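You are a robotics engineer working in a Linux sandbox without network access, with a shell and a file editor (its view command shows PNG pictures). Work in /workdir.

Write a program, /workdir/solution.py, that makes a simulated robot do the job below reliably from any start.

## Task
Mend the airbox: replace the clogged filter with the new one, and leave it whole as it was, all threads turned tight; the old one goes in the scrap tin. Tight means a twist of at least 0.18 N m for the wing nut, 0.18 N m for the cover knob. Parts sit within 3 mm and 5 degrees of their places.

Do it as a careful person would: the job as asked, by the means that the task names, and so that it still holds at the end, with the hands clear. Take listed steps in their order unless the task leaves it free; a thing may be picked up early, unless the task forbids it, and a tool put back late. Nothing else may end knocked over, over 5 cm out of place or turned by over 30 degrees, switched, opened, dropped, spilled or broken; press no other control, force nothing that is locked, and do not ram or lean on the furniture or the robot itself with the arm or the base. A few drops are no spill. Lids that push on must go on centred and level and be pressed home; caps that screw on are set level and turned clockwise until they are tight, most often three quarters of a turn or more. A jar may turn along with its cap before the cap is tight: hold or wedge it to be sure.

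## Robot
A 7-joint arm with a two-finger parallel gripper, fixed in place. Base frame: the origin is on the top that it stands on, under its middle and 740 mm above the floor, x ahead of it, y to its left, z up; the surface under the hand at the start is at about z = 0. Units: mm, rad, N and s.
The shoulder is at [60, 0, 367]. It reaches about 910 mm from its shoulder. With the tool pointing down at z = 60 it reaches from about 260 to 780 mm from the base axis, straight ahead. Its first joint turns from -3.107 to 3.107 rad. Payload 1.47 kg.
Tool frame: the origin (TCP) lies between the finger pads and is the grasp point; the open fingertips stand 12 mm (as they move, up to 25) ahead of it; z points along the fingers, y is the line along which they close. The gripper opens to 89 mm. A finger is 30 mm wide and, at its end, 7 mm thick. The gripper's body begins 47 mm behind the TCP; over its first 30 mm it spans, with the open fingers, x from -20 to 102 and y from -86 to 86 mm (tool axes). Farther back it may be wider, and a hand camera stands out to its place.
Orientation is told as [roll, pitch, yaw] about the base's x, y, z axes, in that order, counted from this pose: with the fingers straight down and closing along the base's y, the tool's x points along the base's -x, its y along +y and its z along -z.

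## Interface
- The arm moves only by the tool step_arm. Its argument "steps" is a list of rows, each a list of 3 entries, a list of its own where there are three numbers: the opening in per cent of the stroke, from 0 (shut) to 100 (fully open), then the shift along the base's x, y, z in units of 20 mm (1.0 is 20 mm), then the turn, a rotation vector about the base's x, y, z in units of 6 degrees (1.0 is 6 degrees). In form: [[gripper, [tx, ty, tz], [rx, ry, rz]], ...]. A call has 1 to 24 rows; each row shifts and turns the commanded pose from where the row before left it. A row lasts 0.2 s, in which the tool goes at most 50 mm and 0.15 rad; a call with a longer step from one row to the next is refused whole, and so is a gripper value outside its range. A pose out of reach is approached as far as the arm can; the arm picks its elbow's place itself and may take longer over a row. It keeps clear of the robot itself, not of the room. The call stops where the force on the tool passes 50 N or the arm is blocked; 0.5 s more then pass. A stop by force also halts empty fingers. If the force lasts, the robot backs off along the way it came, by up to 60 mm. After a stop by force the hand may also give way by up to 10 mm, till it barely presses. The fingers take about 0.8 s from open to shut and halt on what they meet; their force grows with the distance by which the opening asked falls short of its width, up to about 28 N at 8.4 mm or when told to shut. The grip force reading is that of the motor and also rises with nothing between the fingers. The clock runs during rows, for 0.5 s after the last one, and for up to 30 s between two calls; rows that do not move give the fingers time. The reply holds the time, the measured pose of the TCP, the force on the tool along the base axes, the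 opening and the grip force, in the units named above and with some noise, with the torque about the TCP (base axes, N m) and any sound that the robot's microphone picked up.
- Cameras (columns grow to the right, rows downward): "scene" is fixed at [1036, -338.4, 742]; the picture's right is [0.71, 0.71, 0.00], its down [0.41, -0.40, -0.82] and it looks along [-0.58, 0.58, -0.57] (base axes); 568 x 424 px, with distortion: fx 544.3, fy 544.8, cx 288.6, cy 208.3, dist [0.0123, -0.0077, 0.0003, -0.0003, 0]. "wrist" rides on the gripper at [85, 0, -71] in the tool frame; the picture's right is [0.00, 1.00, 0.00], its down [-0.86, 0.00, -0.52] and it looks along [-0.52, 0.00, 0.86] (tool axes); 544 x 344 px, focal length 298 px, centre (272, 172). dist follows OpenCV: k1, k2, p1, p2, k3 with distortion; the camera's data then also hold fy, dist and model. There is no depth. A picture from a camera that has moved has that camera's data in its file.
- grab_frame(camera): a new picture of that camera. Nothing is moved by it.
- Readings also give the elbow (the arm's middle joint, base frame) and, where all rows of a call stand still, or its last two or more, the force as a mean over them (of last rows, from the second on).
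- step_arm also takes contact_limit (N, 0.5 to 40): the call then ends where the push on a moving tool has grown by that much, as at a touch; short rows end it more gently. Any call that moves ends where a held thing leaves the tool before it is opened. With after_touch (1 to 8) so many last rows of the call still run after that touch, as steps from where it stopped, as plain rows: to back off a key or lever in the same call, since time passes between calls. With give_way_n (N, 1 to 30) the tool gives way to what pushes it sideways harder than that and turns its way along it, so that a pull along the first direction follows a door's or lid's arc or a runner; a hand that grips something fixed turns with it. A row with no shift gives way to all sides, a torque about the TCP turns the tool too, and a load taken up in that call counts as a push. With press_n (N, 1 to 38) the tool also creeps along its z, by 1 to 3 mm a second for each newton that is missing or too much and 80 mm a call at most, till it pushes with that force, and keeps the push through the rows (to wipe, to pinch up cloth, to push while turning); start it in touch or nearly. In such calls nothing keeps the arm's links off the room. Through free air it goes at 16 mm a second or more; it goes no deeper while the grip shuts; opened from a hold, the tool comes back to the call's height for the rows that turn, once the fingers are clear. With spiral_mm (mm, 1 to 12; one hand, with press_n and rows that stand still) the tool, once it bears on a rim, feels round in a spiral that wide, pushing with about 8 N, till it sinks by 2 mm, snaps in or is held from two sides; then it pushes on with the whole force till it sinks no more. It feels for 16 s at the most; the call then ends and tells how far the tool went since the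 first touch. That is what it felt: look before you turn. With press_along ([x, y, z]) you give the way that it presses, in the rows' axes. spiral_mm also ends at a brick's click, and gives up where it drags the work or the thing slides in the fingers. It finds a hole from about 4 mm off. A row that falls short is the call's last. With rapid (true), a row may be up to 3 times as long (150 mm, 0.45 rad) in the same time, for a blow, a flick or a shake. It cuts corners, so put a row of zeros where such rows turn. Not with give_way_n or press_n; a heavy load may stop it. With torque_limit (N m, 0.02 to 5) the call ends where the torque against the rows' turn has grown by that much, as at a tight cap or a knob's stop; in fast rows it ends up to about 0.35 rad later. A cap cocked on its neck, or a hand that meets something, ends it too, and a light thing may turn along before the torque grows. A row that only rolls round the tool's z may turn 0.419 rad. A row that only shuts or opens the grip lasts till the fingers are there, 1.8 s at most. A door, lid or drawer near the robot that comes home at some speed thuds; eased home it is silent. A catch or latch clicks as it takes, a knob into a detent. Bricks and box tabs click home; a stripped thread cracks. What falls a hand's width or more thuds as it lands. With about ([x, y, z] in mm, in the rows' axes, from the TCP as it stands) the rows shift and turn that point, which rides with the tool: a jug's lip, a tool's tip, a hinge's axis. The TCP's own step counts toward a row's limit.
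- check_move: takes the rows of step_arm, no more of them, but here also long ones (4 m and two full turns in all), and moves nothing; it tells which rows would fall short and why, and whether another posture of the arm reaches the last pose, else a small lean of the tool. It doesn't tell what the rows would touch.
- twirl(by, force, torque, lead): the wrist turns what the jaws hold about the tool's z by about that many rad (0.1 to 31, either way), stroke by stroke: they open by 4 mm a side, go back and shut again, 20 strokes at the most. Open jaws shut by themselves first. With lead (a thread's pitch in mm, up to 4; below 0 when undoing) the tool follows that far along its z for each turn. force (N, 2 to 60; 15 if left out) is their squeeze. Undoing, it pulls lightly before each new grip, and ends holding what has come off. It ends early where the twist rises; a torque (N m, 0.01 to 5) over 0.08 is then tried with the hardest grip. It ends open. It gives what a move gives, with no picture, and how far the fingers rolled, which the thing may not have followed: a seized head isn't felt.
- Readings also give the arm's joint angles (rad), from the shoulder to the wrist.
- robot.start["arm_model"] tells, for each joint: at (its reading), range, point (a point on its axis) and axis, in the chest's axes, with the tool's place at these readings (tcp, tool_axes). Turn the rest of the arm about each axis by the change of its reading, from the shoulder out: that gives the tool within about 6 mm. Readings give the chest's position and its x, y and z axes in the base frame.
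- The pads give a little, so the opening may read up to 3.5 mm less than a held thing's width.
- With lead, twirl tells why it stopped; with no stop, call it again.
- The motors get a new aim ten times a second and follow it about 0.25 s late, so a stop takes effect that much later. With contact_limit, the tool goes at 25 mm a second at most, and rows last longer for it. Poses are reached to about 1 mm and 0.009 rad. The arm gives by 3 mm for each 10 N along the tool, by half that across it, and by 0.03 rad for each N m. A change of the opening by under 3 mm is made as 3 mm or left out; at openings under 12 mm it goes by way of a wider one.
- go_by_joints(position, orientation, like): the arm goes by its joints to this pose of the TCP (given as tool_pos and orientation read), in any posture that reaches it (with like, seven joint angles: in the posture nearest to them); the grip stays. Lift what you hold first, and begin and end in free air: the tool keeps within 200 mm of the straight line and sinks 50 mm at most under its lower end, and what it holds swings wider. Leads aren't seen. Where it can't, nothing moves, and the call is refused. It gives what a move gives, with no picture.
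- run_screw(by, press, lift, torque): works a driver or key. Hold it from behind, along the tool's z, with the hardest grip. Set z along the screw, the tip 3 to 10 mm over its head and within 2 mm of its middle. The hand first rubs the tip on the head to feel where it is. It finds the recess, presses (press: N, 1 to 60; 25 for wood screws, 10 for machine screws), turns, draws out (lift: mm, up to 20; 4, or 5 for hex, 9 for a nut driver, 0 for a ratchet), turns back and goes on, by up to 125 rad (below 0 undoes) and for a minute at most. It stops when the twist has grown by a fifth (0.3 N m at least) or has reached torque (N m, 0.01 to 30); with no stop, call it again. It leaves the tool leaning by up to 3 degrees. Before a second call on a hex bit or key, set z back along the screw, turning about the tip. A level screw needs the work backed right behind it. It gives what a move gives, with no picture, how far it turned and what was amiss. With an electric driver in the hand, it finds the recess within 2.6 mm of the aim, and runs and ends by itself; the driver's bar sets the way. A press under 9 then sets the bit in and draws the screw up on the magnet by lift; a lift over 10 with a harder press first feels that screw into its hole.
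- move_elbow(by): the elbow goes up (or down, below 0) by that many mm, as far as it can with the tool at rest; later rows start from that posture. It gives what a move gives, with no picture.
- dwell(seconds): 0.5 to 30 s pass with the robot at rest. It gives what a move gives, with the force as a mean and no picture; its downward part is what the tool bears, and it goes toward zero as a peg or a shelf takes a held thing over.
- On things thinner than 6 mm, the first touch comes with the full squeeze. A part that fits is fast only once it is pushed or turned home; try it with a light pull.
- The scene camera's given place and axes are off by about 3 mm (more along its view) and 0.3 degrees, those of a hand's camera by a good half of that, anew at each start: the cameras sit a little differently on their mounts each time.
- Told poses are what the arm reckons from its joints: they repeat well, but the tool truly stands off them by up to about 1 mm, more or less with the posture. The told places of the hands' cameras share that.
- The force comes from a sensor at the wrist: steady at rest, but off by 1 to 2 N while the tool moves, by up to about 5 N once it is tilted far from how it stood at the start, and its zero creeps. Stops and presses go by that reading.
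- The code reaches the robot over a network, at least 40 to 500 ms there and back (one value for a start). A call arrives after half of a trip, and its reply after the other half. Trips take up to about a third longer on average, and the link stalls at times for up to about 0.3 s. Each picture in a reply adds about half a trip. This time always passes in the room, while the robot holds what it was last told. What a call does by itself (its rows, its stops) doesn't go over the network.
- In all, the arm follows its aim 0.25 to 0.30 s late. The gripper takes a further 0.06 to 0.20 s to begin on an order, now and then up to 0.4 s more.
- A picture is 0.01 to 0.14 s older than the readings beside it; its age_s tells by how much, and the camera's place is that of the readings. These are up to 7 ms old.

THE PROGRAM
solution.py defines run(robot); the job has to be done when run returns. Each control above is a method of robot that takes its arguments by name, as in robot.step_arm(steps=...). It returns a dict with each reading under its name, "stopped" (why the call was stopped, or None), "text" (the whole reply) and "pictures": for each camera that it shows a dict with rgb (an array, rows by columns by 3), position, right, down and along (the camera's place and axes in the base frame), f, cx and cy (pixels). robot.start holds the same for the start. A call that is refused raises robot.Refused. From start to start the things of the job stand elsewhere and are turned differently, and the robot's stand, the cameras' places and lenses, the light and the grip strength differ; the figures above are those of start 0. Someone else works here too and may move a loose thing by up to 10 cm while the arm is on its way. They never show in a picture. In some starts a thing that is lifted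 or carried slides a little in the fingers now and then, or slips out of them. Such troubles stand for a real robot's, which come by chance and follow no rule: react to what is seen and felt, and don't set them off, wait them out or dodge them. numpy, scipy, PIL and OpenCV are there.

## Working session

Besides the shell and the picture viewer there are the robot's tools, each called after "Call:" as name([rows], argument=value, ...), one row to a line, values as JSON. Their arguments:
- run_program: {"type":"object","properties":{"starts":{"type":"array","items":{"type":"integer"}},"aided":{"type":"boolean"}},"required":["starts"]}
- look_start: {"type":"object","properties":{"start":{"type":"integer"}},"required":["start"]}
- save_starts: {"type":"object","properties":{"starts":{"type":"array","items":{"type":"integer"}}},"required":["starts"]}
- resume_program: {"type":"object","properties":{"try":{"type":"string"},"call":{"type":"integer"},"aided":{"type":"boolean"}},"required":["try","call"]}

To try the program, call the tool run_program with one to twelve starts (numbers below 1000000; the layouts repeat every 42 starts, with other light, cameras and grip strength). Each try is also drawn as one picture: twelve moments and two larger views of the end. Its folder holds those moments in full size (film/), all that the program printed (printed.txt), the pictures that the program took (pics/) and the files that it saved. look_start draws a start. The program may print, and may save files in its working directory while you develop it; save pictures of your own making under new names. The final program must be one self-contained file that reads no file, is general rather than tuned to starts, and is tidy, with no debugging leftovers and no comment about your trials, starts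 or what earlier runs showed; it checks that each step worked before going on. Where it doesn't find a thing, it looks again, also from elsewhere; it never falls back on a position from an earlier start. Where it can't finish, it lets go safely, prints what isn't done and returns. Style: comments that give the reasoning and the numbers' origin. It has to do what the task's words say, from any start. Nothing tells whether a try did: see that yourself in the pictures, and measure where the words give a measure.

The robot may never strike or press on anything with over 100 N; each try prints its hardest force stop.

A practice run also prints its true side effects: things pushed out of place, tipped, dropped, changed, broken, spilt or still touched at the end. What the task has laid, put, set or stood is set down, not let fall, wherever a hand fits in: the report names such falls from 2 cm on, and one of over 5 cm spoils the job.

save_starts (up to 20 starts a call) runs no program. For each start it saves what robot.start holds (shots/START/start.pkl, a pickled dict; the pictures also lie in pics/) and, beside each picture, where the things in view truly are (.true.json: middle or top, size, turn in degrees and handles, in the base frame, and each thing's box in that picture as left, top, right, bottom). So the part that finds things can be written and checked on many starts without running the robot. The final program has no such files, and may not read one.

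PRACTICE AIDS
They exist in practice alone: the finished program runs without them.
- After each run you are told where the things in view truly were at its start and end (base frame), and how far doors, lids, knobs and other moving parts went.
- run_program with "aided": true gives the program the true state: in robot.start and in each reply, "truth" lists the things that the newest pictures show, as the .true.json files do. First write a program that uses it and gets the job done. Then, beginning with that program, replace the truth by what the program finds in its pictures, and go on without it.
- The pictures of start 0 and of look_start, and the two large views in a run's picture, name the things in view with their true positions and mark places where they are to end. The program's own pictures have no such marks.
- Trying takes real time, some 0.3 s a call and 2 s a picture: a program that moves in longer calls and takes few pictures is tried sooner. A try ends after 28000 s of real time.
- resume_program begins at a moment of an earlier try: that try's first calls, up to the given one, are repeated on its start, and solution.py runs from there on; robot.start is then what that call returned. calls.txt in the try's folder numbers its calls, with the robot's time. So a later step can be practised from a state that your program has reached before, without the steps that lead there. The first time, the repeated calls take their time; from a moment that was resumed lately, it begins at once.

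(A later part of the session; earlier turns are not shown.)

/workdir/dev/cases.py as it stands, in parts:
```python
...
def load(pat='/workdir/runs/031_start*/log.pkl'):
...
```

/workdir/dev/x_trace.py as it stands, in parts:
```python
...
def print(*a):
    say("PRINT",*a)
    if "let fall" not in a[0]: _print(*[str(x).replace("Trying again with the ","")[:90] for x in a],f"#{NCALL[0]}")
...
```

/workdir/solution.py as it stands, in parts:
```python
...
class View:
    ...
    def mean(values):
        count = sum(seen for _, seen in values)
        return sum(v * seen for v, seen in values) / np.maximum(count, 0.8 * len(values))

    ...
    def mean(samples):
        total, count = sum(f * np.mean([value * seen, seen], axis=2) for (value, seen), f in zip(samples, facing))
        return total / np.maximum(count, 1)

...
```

View /tmp/a.png

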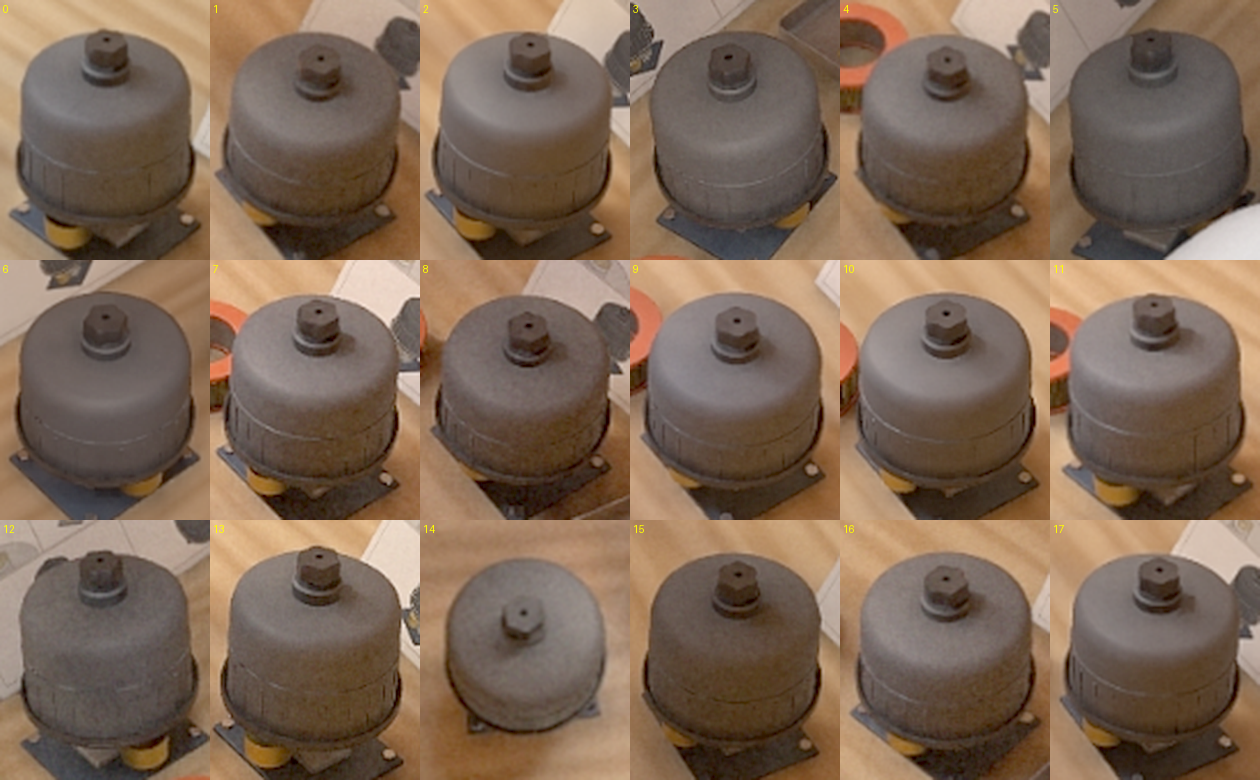

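Call:
run_program(starts=[168,169,170,171,172,173,174,175,176,177,178,179])

```text
start 168: the program ran to its end; ended at 950 s after 562 calls; force stops 0; side effects: none; picture: runs/049_start168/film.png
truly, at the start (base frame, mm): new filter middle [274.0, 178.0, 23.0], turned -163.0 degrees; airbox cover middle [480.0, 240.0, 117.0], turned 0.0 degrees; cover knob middle [480.0, 240.0, 178.0], turned 0.0 degrees; air scrap top [676.0, 208.0, 4.0], turned -16.0 degrees
truly, at the end (base frame, mm): airbox cover middle [480.0, 241.0, 117.0], turned -30.0 degrees; cover knob middle [480.0, 240.0, 178.0], turned -143.0 degrees; clogged filter middle [683.0, 209.0, 27.0], turned -2.0 degrees; air scrap top [676.0, 208.0, 4.0], turned -16.0 degrees; scrap tin middle [676.0, 208.0, 14.0], turned -16.0 degrees; leaflet middle [686.0, 446.0, 133.0], turned -5.0 degrees
The airbox is mended, and the clogged filter is in the tin.

start 169: the program ran to its end; ended at 983 s after 597 calls; force stops 0; side effects: none; picture: runs/049_start169/film.png
truly, at the start (base frame, mm): new filter middle [144.0, -488.0, 23.0], turned 30.0 degrees; airbox cover middle [290.0, -630.0, 117.0], turned -90.0 degrees; cover knob middle [290.0, -630.0, 178.0], turned -90.0 degrees; air scrap top [200.0, -789.0, 4.0], turned -122.0 degrees
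truly, at the end (base frame, mm): airbox cover middle [289.0, -630.0, 117.0], turned -89.0 degrees; cover knob middle [290.0, -630.0, 178.0], turned -124.0 degrees; clogged filter middle [205.0, -787.0, 27.0], turned -140.0 degrees; air scrap top [200.0, -789.0, 4.0], turned -122.0 degrees; leaflet middle [525.0, -657.0, 133.0], turned -82.0 degrees; scrap tin middle [200.0, -789.0, 14.0], turned -122.0 degrees
Trying again with the new filter: the new filter has been moved.
Trying again with the cover: it slipped out of the fingers.
The airbox is mended, and the clogged filter is in the tin.

start 170: the program ran to its end; ended at 971 s after 563 calls; force stops 0; side effects: none; picture: runs/049_start170/film.png
truly, at the start (base frame, mm): new filter middle [304.0, 142.0, 23.0], turned 132.0 degrees; airbox cover middle [480.0, 240.0, 117.0], turned 0.0 degrees; cover knob middle [480.0, 240.0, 178.0], turned 0.0 degrees; air scrap top [688.0, 250.0, 4.0], turned 11.0 degrees
truly, at the end (base frame, mm): airbox cover middle [480.0, 240.0, 117.0], turned 0.0 degrees; cover knob middle [480.0, 240.0, 178.0], turned 20.0 degrees; clogged filter middle [686.0, 251.0, 27.0], turned -17.0 degrees; air scrap top [688.0, 250.0, 4.0], turned 11.0 degrees; leaflet middle [523.0, 471.0, 133.0], turned -5.0 degrees; scrap tin middle [688.0, 250.0, 14.0], turned 11.0 degrees
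The airbox is mended, and the clogged filter is in the tin.

start 171: the program ran to its end; ended at 1005 s after 571 calls; force stops 0; side effects: none; picture: runs/049_start171/film.png
truly, at the start (base frame, mm): new filter middle [325.0, 261.0, 23.0], turned -137.0 degrees; airbox cover middle [480.0, 290.0, 117.0], turned 0.0 degrees; cover knob middle [480.0, 290.0, 178.0], turned 0.0 degrees; air scrap top [715.0, 303.0, 4.0], turned -8.0 degrees
truly, at the end (base frame, mm): airbox cover middle [479.0, 290.0, 117.0], turned -1.0 degrees; cover knob middle [480.0, 290.0, 178.0], turned 46.0 degrees; clogged filter middle [719.0, 306.0, 27.0], turned 1.0 degrees; air scrap top [715.0, 303.0, 4.0], turned -8.0 degrees; leaflet middle [649.0, 538.0, 133.0], turned -4.0 degrees; scrap tin middle [715.0, 303.0, 14.0], turned -8.0 degrees
Trying again with the cover knob: the cover knob has been moved.
The airbox is mended, and the clogged filter is in the tin.

start 172: the program ran to its end; ended at 1000 s after 580 calls; force stops 0; side effects: none; picture: runs/049_start172/film.png
truly, at the start (base frame, mm): new filter middle [250.0, 249.0, 23.0], turned 149.0 degrees; airbox cover middle [430.0, 240.0, 117.0], turned 0.0 degrees; cover knob middle [430.0, 240.0, 178.0], turned 0.0 degrees; air scrap top [637.0, 239.0, 4.0], turned -22.0 degrees
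truly, at the end (base frame, mm): airbox cover middle [429.0, 240.0, 117.0], turned -16.0 degrees; cover knob middle [430.0, 240.0, 178.0], turned 76.0 degrees; clogged filter middle [630.0, 239.0, 27.0], turned 0.0 degrees; air scrap top [637.0, 239.0, 4.0], turned -22.0 degrees; leaflet middle [452.0, 472.0, 133.0], turned 1.0 degrees; scrap tin middle [637.0, 239.0, 14.0], turned -22.0 degrees
Trying again with the seal: the seal has been moved.
The airbox is mended, and the clogged filter is in the tin.

start 173: the program ran to its end; ended at 979 s after 550 calls; force stops 0; side effects: none; picture: runs/049_start173/film.png
truly, at the start (base frame, mm): new filter middle [275.0, 377.0, 23.0], turned -6.0 degrees; airbox cover middle [430.0, 290.0, 117.0], turned 0.0 degrees; cover knob middle [430.0, 290.0, 178.0], turned 0.0 degrees; air scrap top [530.0, 159.0, 4.0], turned 16.0 degrees; scrap tin middle [530.0, 159.0, 14.0], turned 16.0 degrees; leaflet middle [587.0, 568.0, 133.0], turned 3.0 degrees
truly, at the end (base frame, mm): airbox cover middle [430.0, 289.0, 117.0], turned 0.0 degrees; cover knob middle [430.0, 290.0, 178.0], turned 27.0 degrees; clogged filter middle [525.0, 159.0, 27.0], turned 1.0 degrees; air scrap top [530.0, 159.0, 4.0], turned 16.0 degrees; scrap tin middle [530.0, 159.0, 14.0], turned 16.0 degrees; leaflet middle [587.0, 568.0, 133.0], turned 3.0 degrees
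The airbox is mended, and the clogged filter is in the tin.

start 174: the program ran to its end; ended at 1010 s after 552 calls; force stops 0; side effects: none; picture: runs/049_start174/film.png
truly, at the start (base frame, mm): new filter middle [219.0, -344.0, 23.0], turned 175.0 degrees; airbox cover middle [290.0, -530.0, 117.0], turned -90.0 degrees; cover knob middle [290.0, -530.0, 178.0], turned -90.0 degrees; air scrap top [282.0, -785.0, 4.0], turned -68.0 degrees; gear cover middle [345.0, 0.0, 23.0], turned -90.0 degrees; vent plug middle [258.0, -95.0, 9.0], turned -90.0 degrees
truly, at the end (base frame, mm): airbox cover middle [290.0, -530.0, 117.0], turned -90.0 degrees; cover knob middle [290.0, -530.0, 178.0], turned -77.0 degrees; clogged filter middle [286.0, -782.0, 27.0], turned -54.0 degrees; air scrap top [282.0, -785.0, 4.0], turned -68.0 degrees; scrap tin middle [282.0, -785.0, 14.0], turned -68.0 degrees; leaflet middle [556.0, -742.0, 133.0], turned -89.0 degrees
The airbox is mended, and the clogged filter is in the tin.

start 175: the program ran to its end; ended at 1212 s after 645 calls; force stops 0; side effects: none; picture: runs/049_start175/film.png
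truly, at the start (base frame, mm): new filter middle [59.0, 394.0, 23.0], turned 141.0 degrees; airbox cover middle [170.0, 509.0, 117.0], turned 45.0 degrees; cover knob middle [170.0, 509.0, 178.0], turned 45.0 degrees; air scrap top [367.0, 640.0, 4.0], turned 36.0 degrees; leaflet middle [49.0, 715.0, 133.0], turned 44.0 degrees
truly, at the end (base frame, mm): airbox cover middle [171.0, 509.0, 117.0], turned 43.0 degrees; cover knob middle [170.0, 509.0, 178.0], turned -49.0 degrees; clogged filter middle [371.0, 644.0, 27.0], turned 44.0 degrees; air scrap top [367.0, 640.0, 4.0], turned 36.0 degrees; leaflet middle [49.0, 715.0, 133.0], turned 44.0 degrees; scrap tin middle [367.0, 640.0, 14.0], turned 36.0 degrees
Trying again with the cover: it slipped out of the fingers.
The airbox is mended, and the clogged filter is in the tin.

start 176: the program ran to its end; ended at 960 s after 563 calls; force stops 0; side effects: none; picture: runs/049_start176/film.png
truly, at the start (base frame, mm): new filter middle [306.0, 186.0, 23.0], turned 4.0 degrees; airbox cover middle [480.0, 240.0, 117.0], turned 0.0 degrees; cover knob middle [480.0, 240.0, 178.0], turned 0.0 degrees; air scrap top [653.0, 231.0, 4.0], turned -9.0 degrees
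truly, at the end (base frame, mm): airbox cover middle [480.0, 241.0, 117.0], turned -1.0 degrees; cover knob middle [480.0, 240.0, 178.0], turned 41.0 degrees; clogged filter middle [649.0, 231.0, 27.0], turned 1.0 degrees; air scrap top [653.0, 231.0, 4.0], turned -9.0 degrees; leaflet middle [545.0, 445.0, 133.0], turned 4.0 degrees; scrap tin middle [653.0, 231.0, 14.0], turned -9.0 degrees
The airbox is mended, and the clogged filter is in the tin.

start 177: the program ran to its end; ended at 985 s after 588 calls; force stops 0; side effects: none; picture: runs/049_start177/film.png
truly, at the start (base frame, mm): new filter middle [262.0, 260.0, 23.0], turned -122.0 degrees; airbox cover middle [430.0, 290.0, 117.0], turned 0.0 degrees; cover knob middle [430.0, 290.0, 178.0], turned 0.0 degrees; air scrap top [664.0, 269.0, 4.0], turned -37.0 degrees; leaflet middle [513.0, 571.0, 133.0], turned -2.0 degrees
truly, at the end (base frame, mm): airbox cover middle [431.0, 290.0, 117.0], turned 0.0 degrees; cover knob middle [430.0, 290.0, 178.0], turned 88.0 degrees; clogged filter middle [662.0, 265.0, 27.0], turned -1.0 degrees; air scrap top [664.0, 269.0, 4.0], turned -37.0 degrees; leaflet middle [513.0, 571.0, 133.0], turned -2.0 degrees; scrap tin middle [664.0, 269.0, 14.0], turned -37.0 degrees
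The airbox is mended, and the clogged filter is in the tin.

start 178: the program ran to its end; ended at 958 s after 558 calls; force stops 0; side effects: none; picture: runs/049_start178/film.png
truly, at the start (base frame, mm): new filter middle [28.0, 355.0, 23.0], turned -115.0 degrees; airbox cover middle [99.0, 509.0, 117.0], turned 45.0 degrees; cover knob middle [99.0, 509.0, 178.0], turned 45.0 degrees; air scrap top [277.0, 637.0, 4.0], turned 44.0 degrees
truly, at the end (base frame, mm): airbox cover middle [99.0, 510.0, 117.0], turned 45.0 degrees; cover knob middle [99.0, 509.0, 178.0], turned -109.0 degrees; clogged filter middle [273.0, 634.0, 27.0], turned 28.0 degrees; air scrap top [277.0, 637.0, 4.0], turned 44.0 degrees; scrap tin middle [277.0, 637.0, 14.0], turned 44.0 degrees; leaflet middle [44.0, 808.0, 133.0], turned 47.0 degrees
The airbox is mended, and the clogged filter is in the tin.

start 179: the program ran to its end; ended at 1048 s after 527 calls; force stops 0; side effects: air cover on the floor; picture: runs/049_start179/film.png
truly, at the start (base frame, mm): new filter middle [198.0, 247.0, 23.0], turned 12.0 degrees; airbox cover middle [380.0, 240.0, 117.0], turned 0.0 degrees; cover knob middle [380.0, 240.0, 178.0], turned 0.0 degrees; air scrap top [600.0, 207.0, 4.0], turned 17.0 degrees
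truly, at the end (base frame, mm): new filter middle [198.0, 247.0, 23.0], turned 12.0 degrees; filter lid middle [380.0, 240.0, 117.0], turned 0.0 degrees; stud seal middle [380.0, 240.0, 146.0], turned 0.0 degrees; wing nut middle [380.0, 240.0, 138.0], turned 0.0 degrees; cover knob middle [460.0, 69.0, 10.0], turned 137.0 degrees; clogged filter middle [380.0, 240.0, 89.0], turned 0.0 degrees; air scrap top [600.0, 207.0, 4.0], turned 17.0 degrees; scrap tin middle [600.0, 207.0, 14.0], turned 17.0 degrees; rocker arm middle [680.0, 48.0, 7.0], turned -12.0 degrees
Trying again with the cover: it slipped out of the fingers.
Trying again with the cover: the cover was not found.
Trying again with the cover: the cover was missed.
Trying again with the cover: the cover was not found.
Trying again with the cover: the cover was missed.
Trying again with the cover: the cover was not found.
Trying again with the cover: the cover was missed.
Trying again with the cover: the cover was not found.
Trying again with the cover: the cover was missed.
Giving up: the cover was not found. Not done: take off the cover, take off the seal, take off the wing nut, take off the filter lid, put the clogged filter in the tin, fit the new filter, have the cover knob ready, put on the filter lid, put on the wing nut, put on the seal, put on the cover, put on the cover knob.
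```

View /workdir/runs/049_start179/film.png

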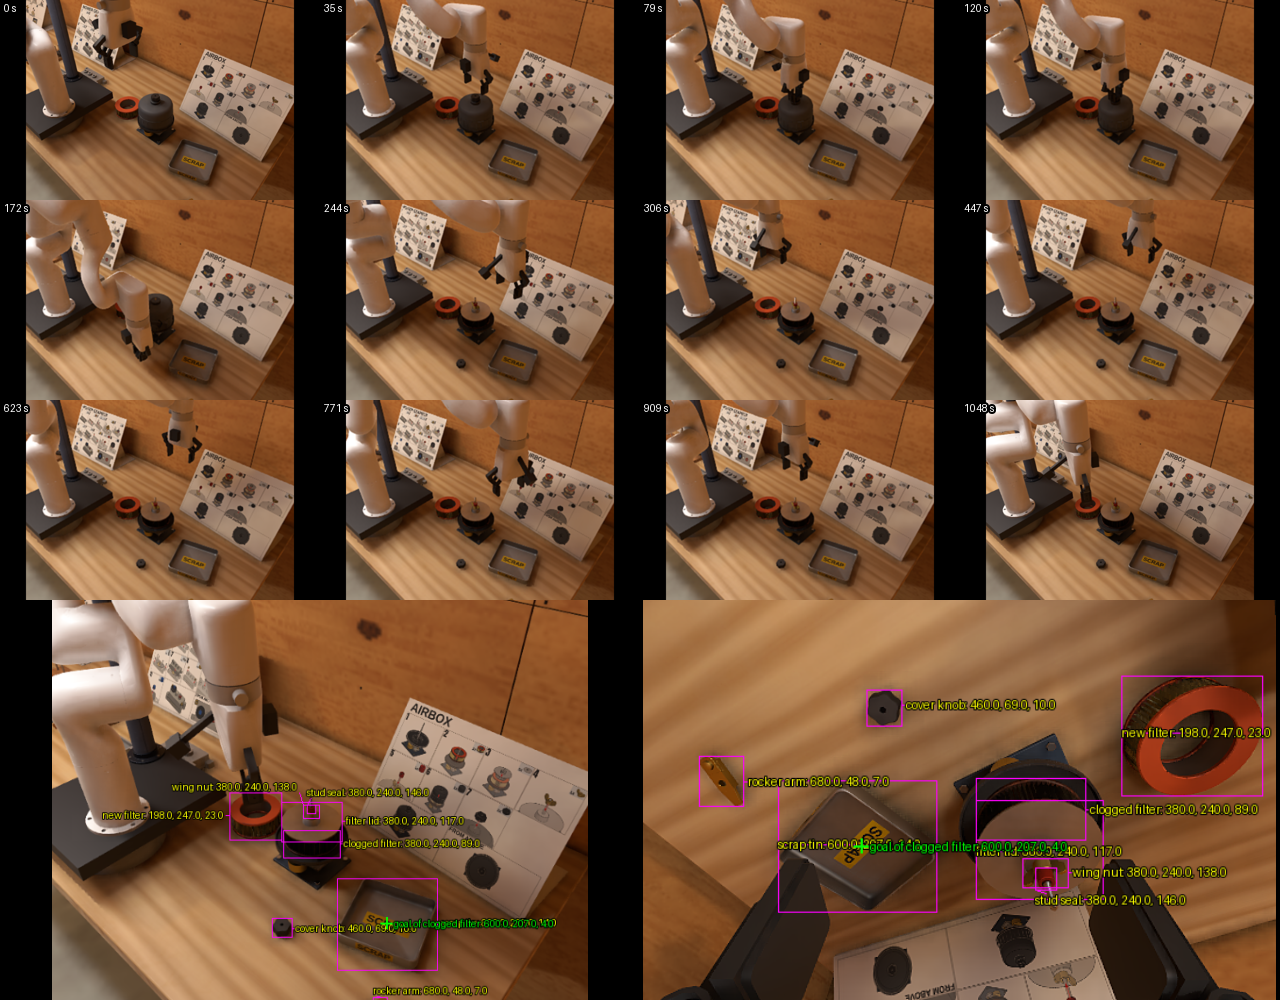

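```bash
cd /workdir; sed -n 88,135p runs/049_start179/calls.txt | tr '\n' ';'; echo; for f in $(ls runs/049_start179/pics/*.json | head -18 | tail -9); do echo $f $(cut -c1-60 $f); done; grep -h "^DROP" runs/03[6-9]*/log.txt runs/02[4-9]*/log.txt runs/03[0-1]*/log.txt 2>/dev/null| cut -c1-140 | sort | head -80
```

```text
88 164.9 s step_arm;89 166.7 s step_arm;90 168.1 s go_by_joints;91 170.6 s step_arm;92 172.4 s step_arm;93 175.1 s step_arm;94 177.7 s step_arm;95 179.2 s step_arm;96 180.5 s step_arm;97 182.4 s step_arm;98 184.5 s step_arm;99 185.8 s step_arm;100 188.0 s step_arm;101 189.1 s step_arm;102 191.4 s step_arm;103 193.2 s step_arm;104 198.9 s step_arm;105 200.5 s step_arm;106 202.6 s step_arm;107 204.2 s step_arm;108 205.8 s step_arm;109 207.4 s step_arm;110 208.5 s step_arm;111 208.9 s grab_frame;112 213.5 s step_arm;113 215.4 s step_arm;114 216.7 s step_arm;115 217.9 s step_arm;116 219.0 s step_arm;117 219.4 s grab_frame;118 221.6 s step_arm;119 222.7 s step_arm;120 223.1 s grab_frame;121 225.3 s step_arm;122 226.5 s step_arm;123 227.0 s grab_frame;124 229.0 s step_arm;125 230.2 s step_arm;126 230.6 s grab_frame;127 244.0 s step_arm;128 245.6 s go_by_joints;129 247.1 s go_by_joints;130 248.3 s step_arm;131 249.4 s step_arm;132 249.9 s grab_frame;133 252.1 s step_arm;134 253.2 s step_arm;135 253.6 s grab_frame;
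runs/049_start179/pics/034_wrist.json {"position": [397.0, 323.9, 311.1], "right": [0.9883, -0.152
runs/049_start179/pics/038_wrist.json {"position": [300.3, 252.1, 311.3], "right": [0.1512, 0.9885
runs/049_start179/pics/138_wrist.json {"position": [416.8, 198.2, 311.3], "right": [0.8667, -0.498
runs/049_start179/pics/145_wrist.json {"position": [294.4, 127.8, 371.9], "right": [0.493, 0.8701,
runs/049_start179/pics/148_wrist.json {"position": [409.9, 160.1, 371.9], "right": [0.873, -0.4876
runs/049_start179/pics/151_wrist.json {"position": [442.4, 44.0, 371.2], "right": [-0.4903, -0.871
runs/049_start179/pics/155_wrist.json {"position": [326.7, 11.1, 371.7], "right": [-0.8716, 0.4902
runs/049_start179/pics/162_wrist.json {"position": [505.6, 157.6, 371.8], "right": [-0.9509, 0.309
runs/049_start179/pics/165_wrist.json {"position": [612.1, 211.8, 371.6], "right": [-0.3117, -0.95
DROP clogged filter hand [494.0, 20.0, 263.0] fall 217 r 249 -> [448.0, 1.0, 57.0] tilt 90 moved 49 #277
DROP cover hand [238.0, 411.0, 315.0] fall 198 r 226 -> [239.0, 411.0, 51.0] tilt 0 moved 1 #103
DROP cover hand [480.0, 240.0, 221.0] fall 104 r 0 -> [480.0, 239.0, 117.0] tilt 0 moved 1 #252
DROP cover hand [600.0, 69.0, 233.0] fall 116 r 251 -> [598.0, 70.0, 51.0] tilt 0 moved 3 #105
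DROP cover knob hand [438.0, 112.0, 224.0] fall 196 r 179 -> [379.0, -74.0, 10.0] tilt 180 moved 195 #570
DROP cover knob hand [439.0, 112.0, 225.0] fall 197 r 179 -> [435.0, 145.0, 10.0] tilt 0 moved 34 #87
DROP cover knob hand [479.0, -30.0, 225.0] fall 197 r 325 -> [476.0, -44.0, 10.0] tilt 180 moved 14 #873
DROP cover knob hand [511.0, -0.0, 224.0] fall 197 r 302 -> [428.0, -40.0, 10.0] tilt 180 moved 92 #702
DROP cover knob hand [512.0, -2.0, 224.0] fall 197 r 303 -> [477.0, -30.0, 10.0] tilt 180 moved 45 #835
DROP filter lid hand [468.0, 1.0, 195.0] fall 158 r 293 -> [468.0, 12.0, 12.0] tilt 0 moved 11 #354
DROP new filter hand [246.0, 198.0, 178.0] fall 132 r 206 -> [249.0, 245.0, 23.0] tilt 0 moved 48 #311
DROP seal hand [740.0, 110.0, 50.0] fall 23 r 291 -> [741.0, 111.0, 6.0] tilt 0 moved 1 #132
DROP wing nut hand [530.0, 102.0, 225.0] fall 197 r 196 -> [529.0, 101.0, 10.0] tilt 0 moved 1 #344
```

```bash
cd /workdir && md5sum solution.py runs/048_start30/solution.py runs/049_start179/solution.py && python3 - <<'EOF'
from PIL import Image,ImageDraw
import glob,json,numpy as np
M=Image.new('RGB',(426*4,318*3))
for i,s in enumerate(range(168,180)):
    f=sorted(glob.glob(f'runs/049_start{s}/film/11_*.png'))[0]
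    im=Image.open(f).convert('RGB').resize((426,318),Image.LANCZOS); ImageDraw.Draw(im).text((3,3),str(s),fill='yellow')
    M.paste(im,(426*(i%4),318*(i//4)))
M.save('/tmp/a.png')
p=np.mean([json.load(open(f'runs/049_start179/pics/{n}_wrist.json'))['position'] for n in (145,148,151,155)],0)
print('search centre in 179',p.round(), 'from axis',np.hypot(p[0]-380,p[1]-240).round())
EOF
```

```text
77e33f4eb2e3739882c4031a9ef1647b  solution.py
77e33f4eb2e3739882c4031a9ef1647b  runs/048_start30/solution.py
77e33f4eb2e3739882c4031a9ef1647b  runs/049_start179/solution.py
search centre in 179 [368.  86. 372.] from axis 155.0
```

View /tmp/a.png

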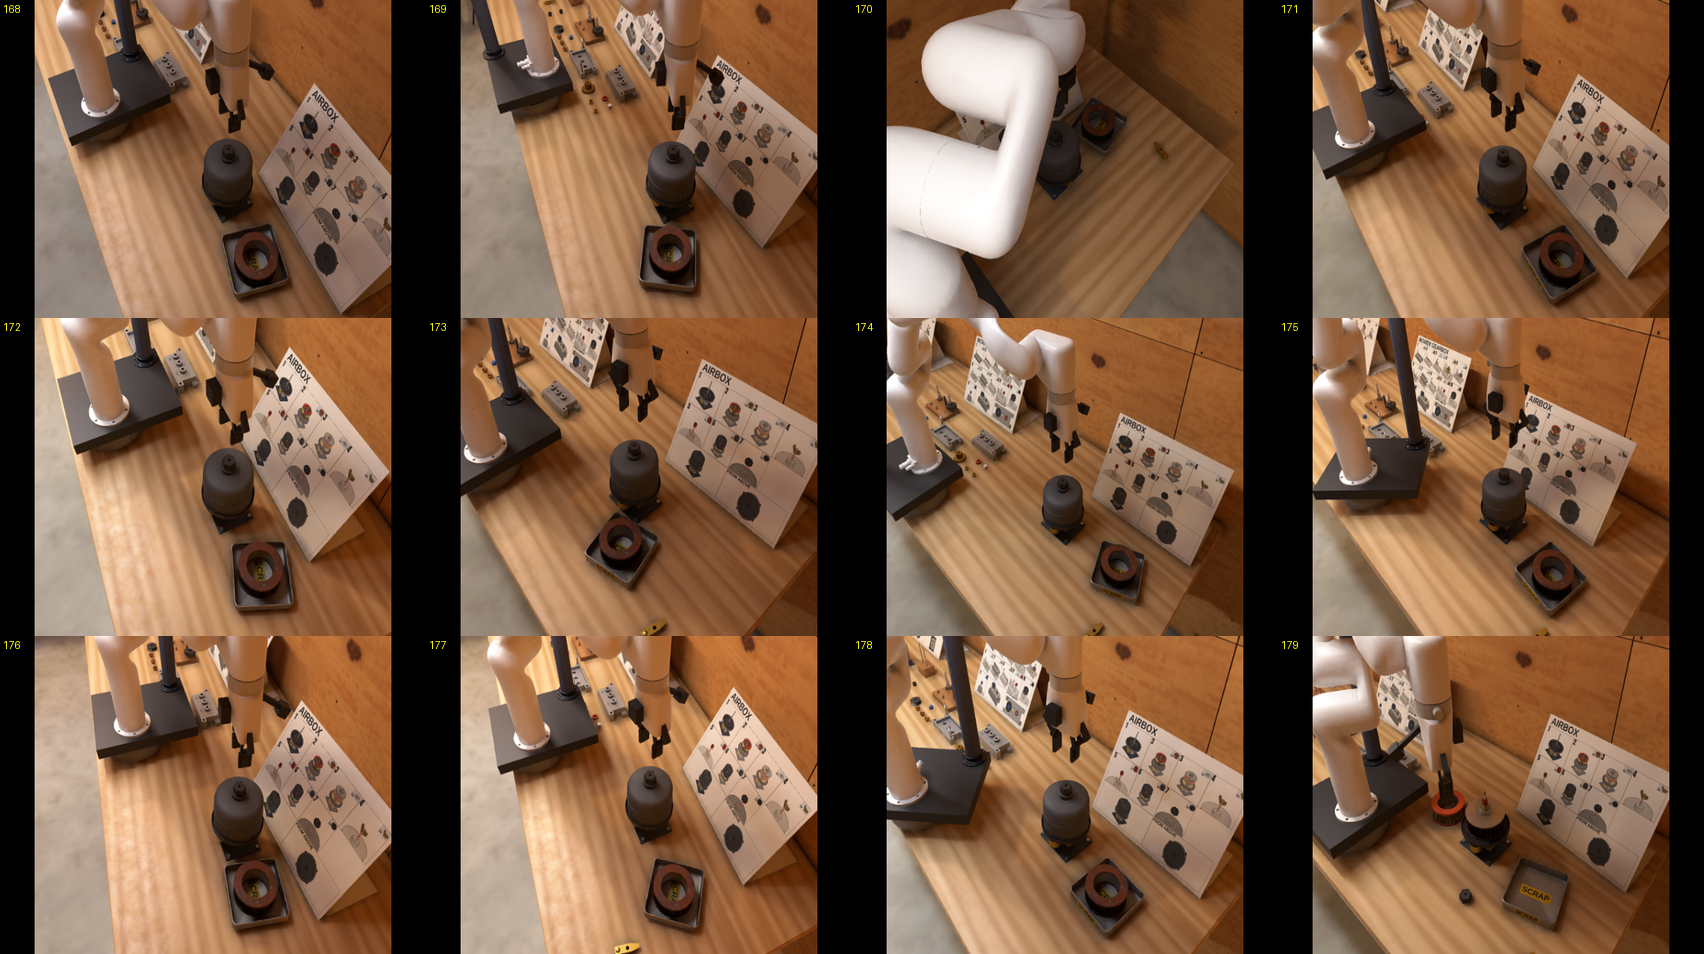

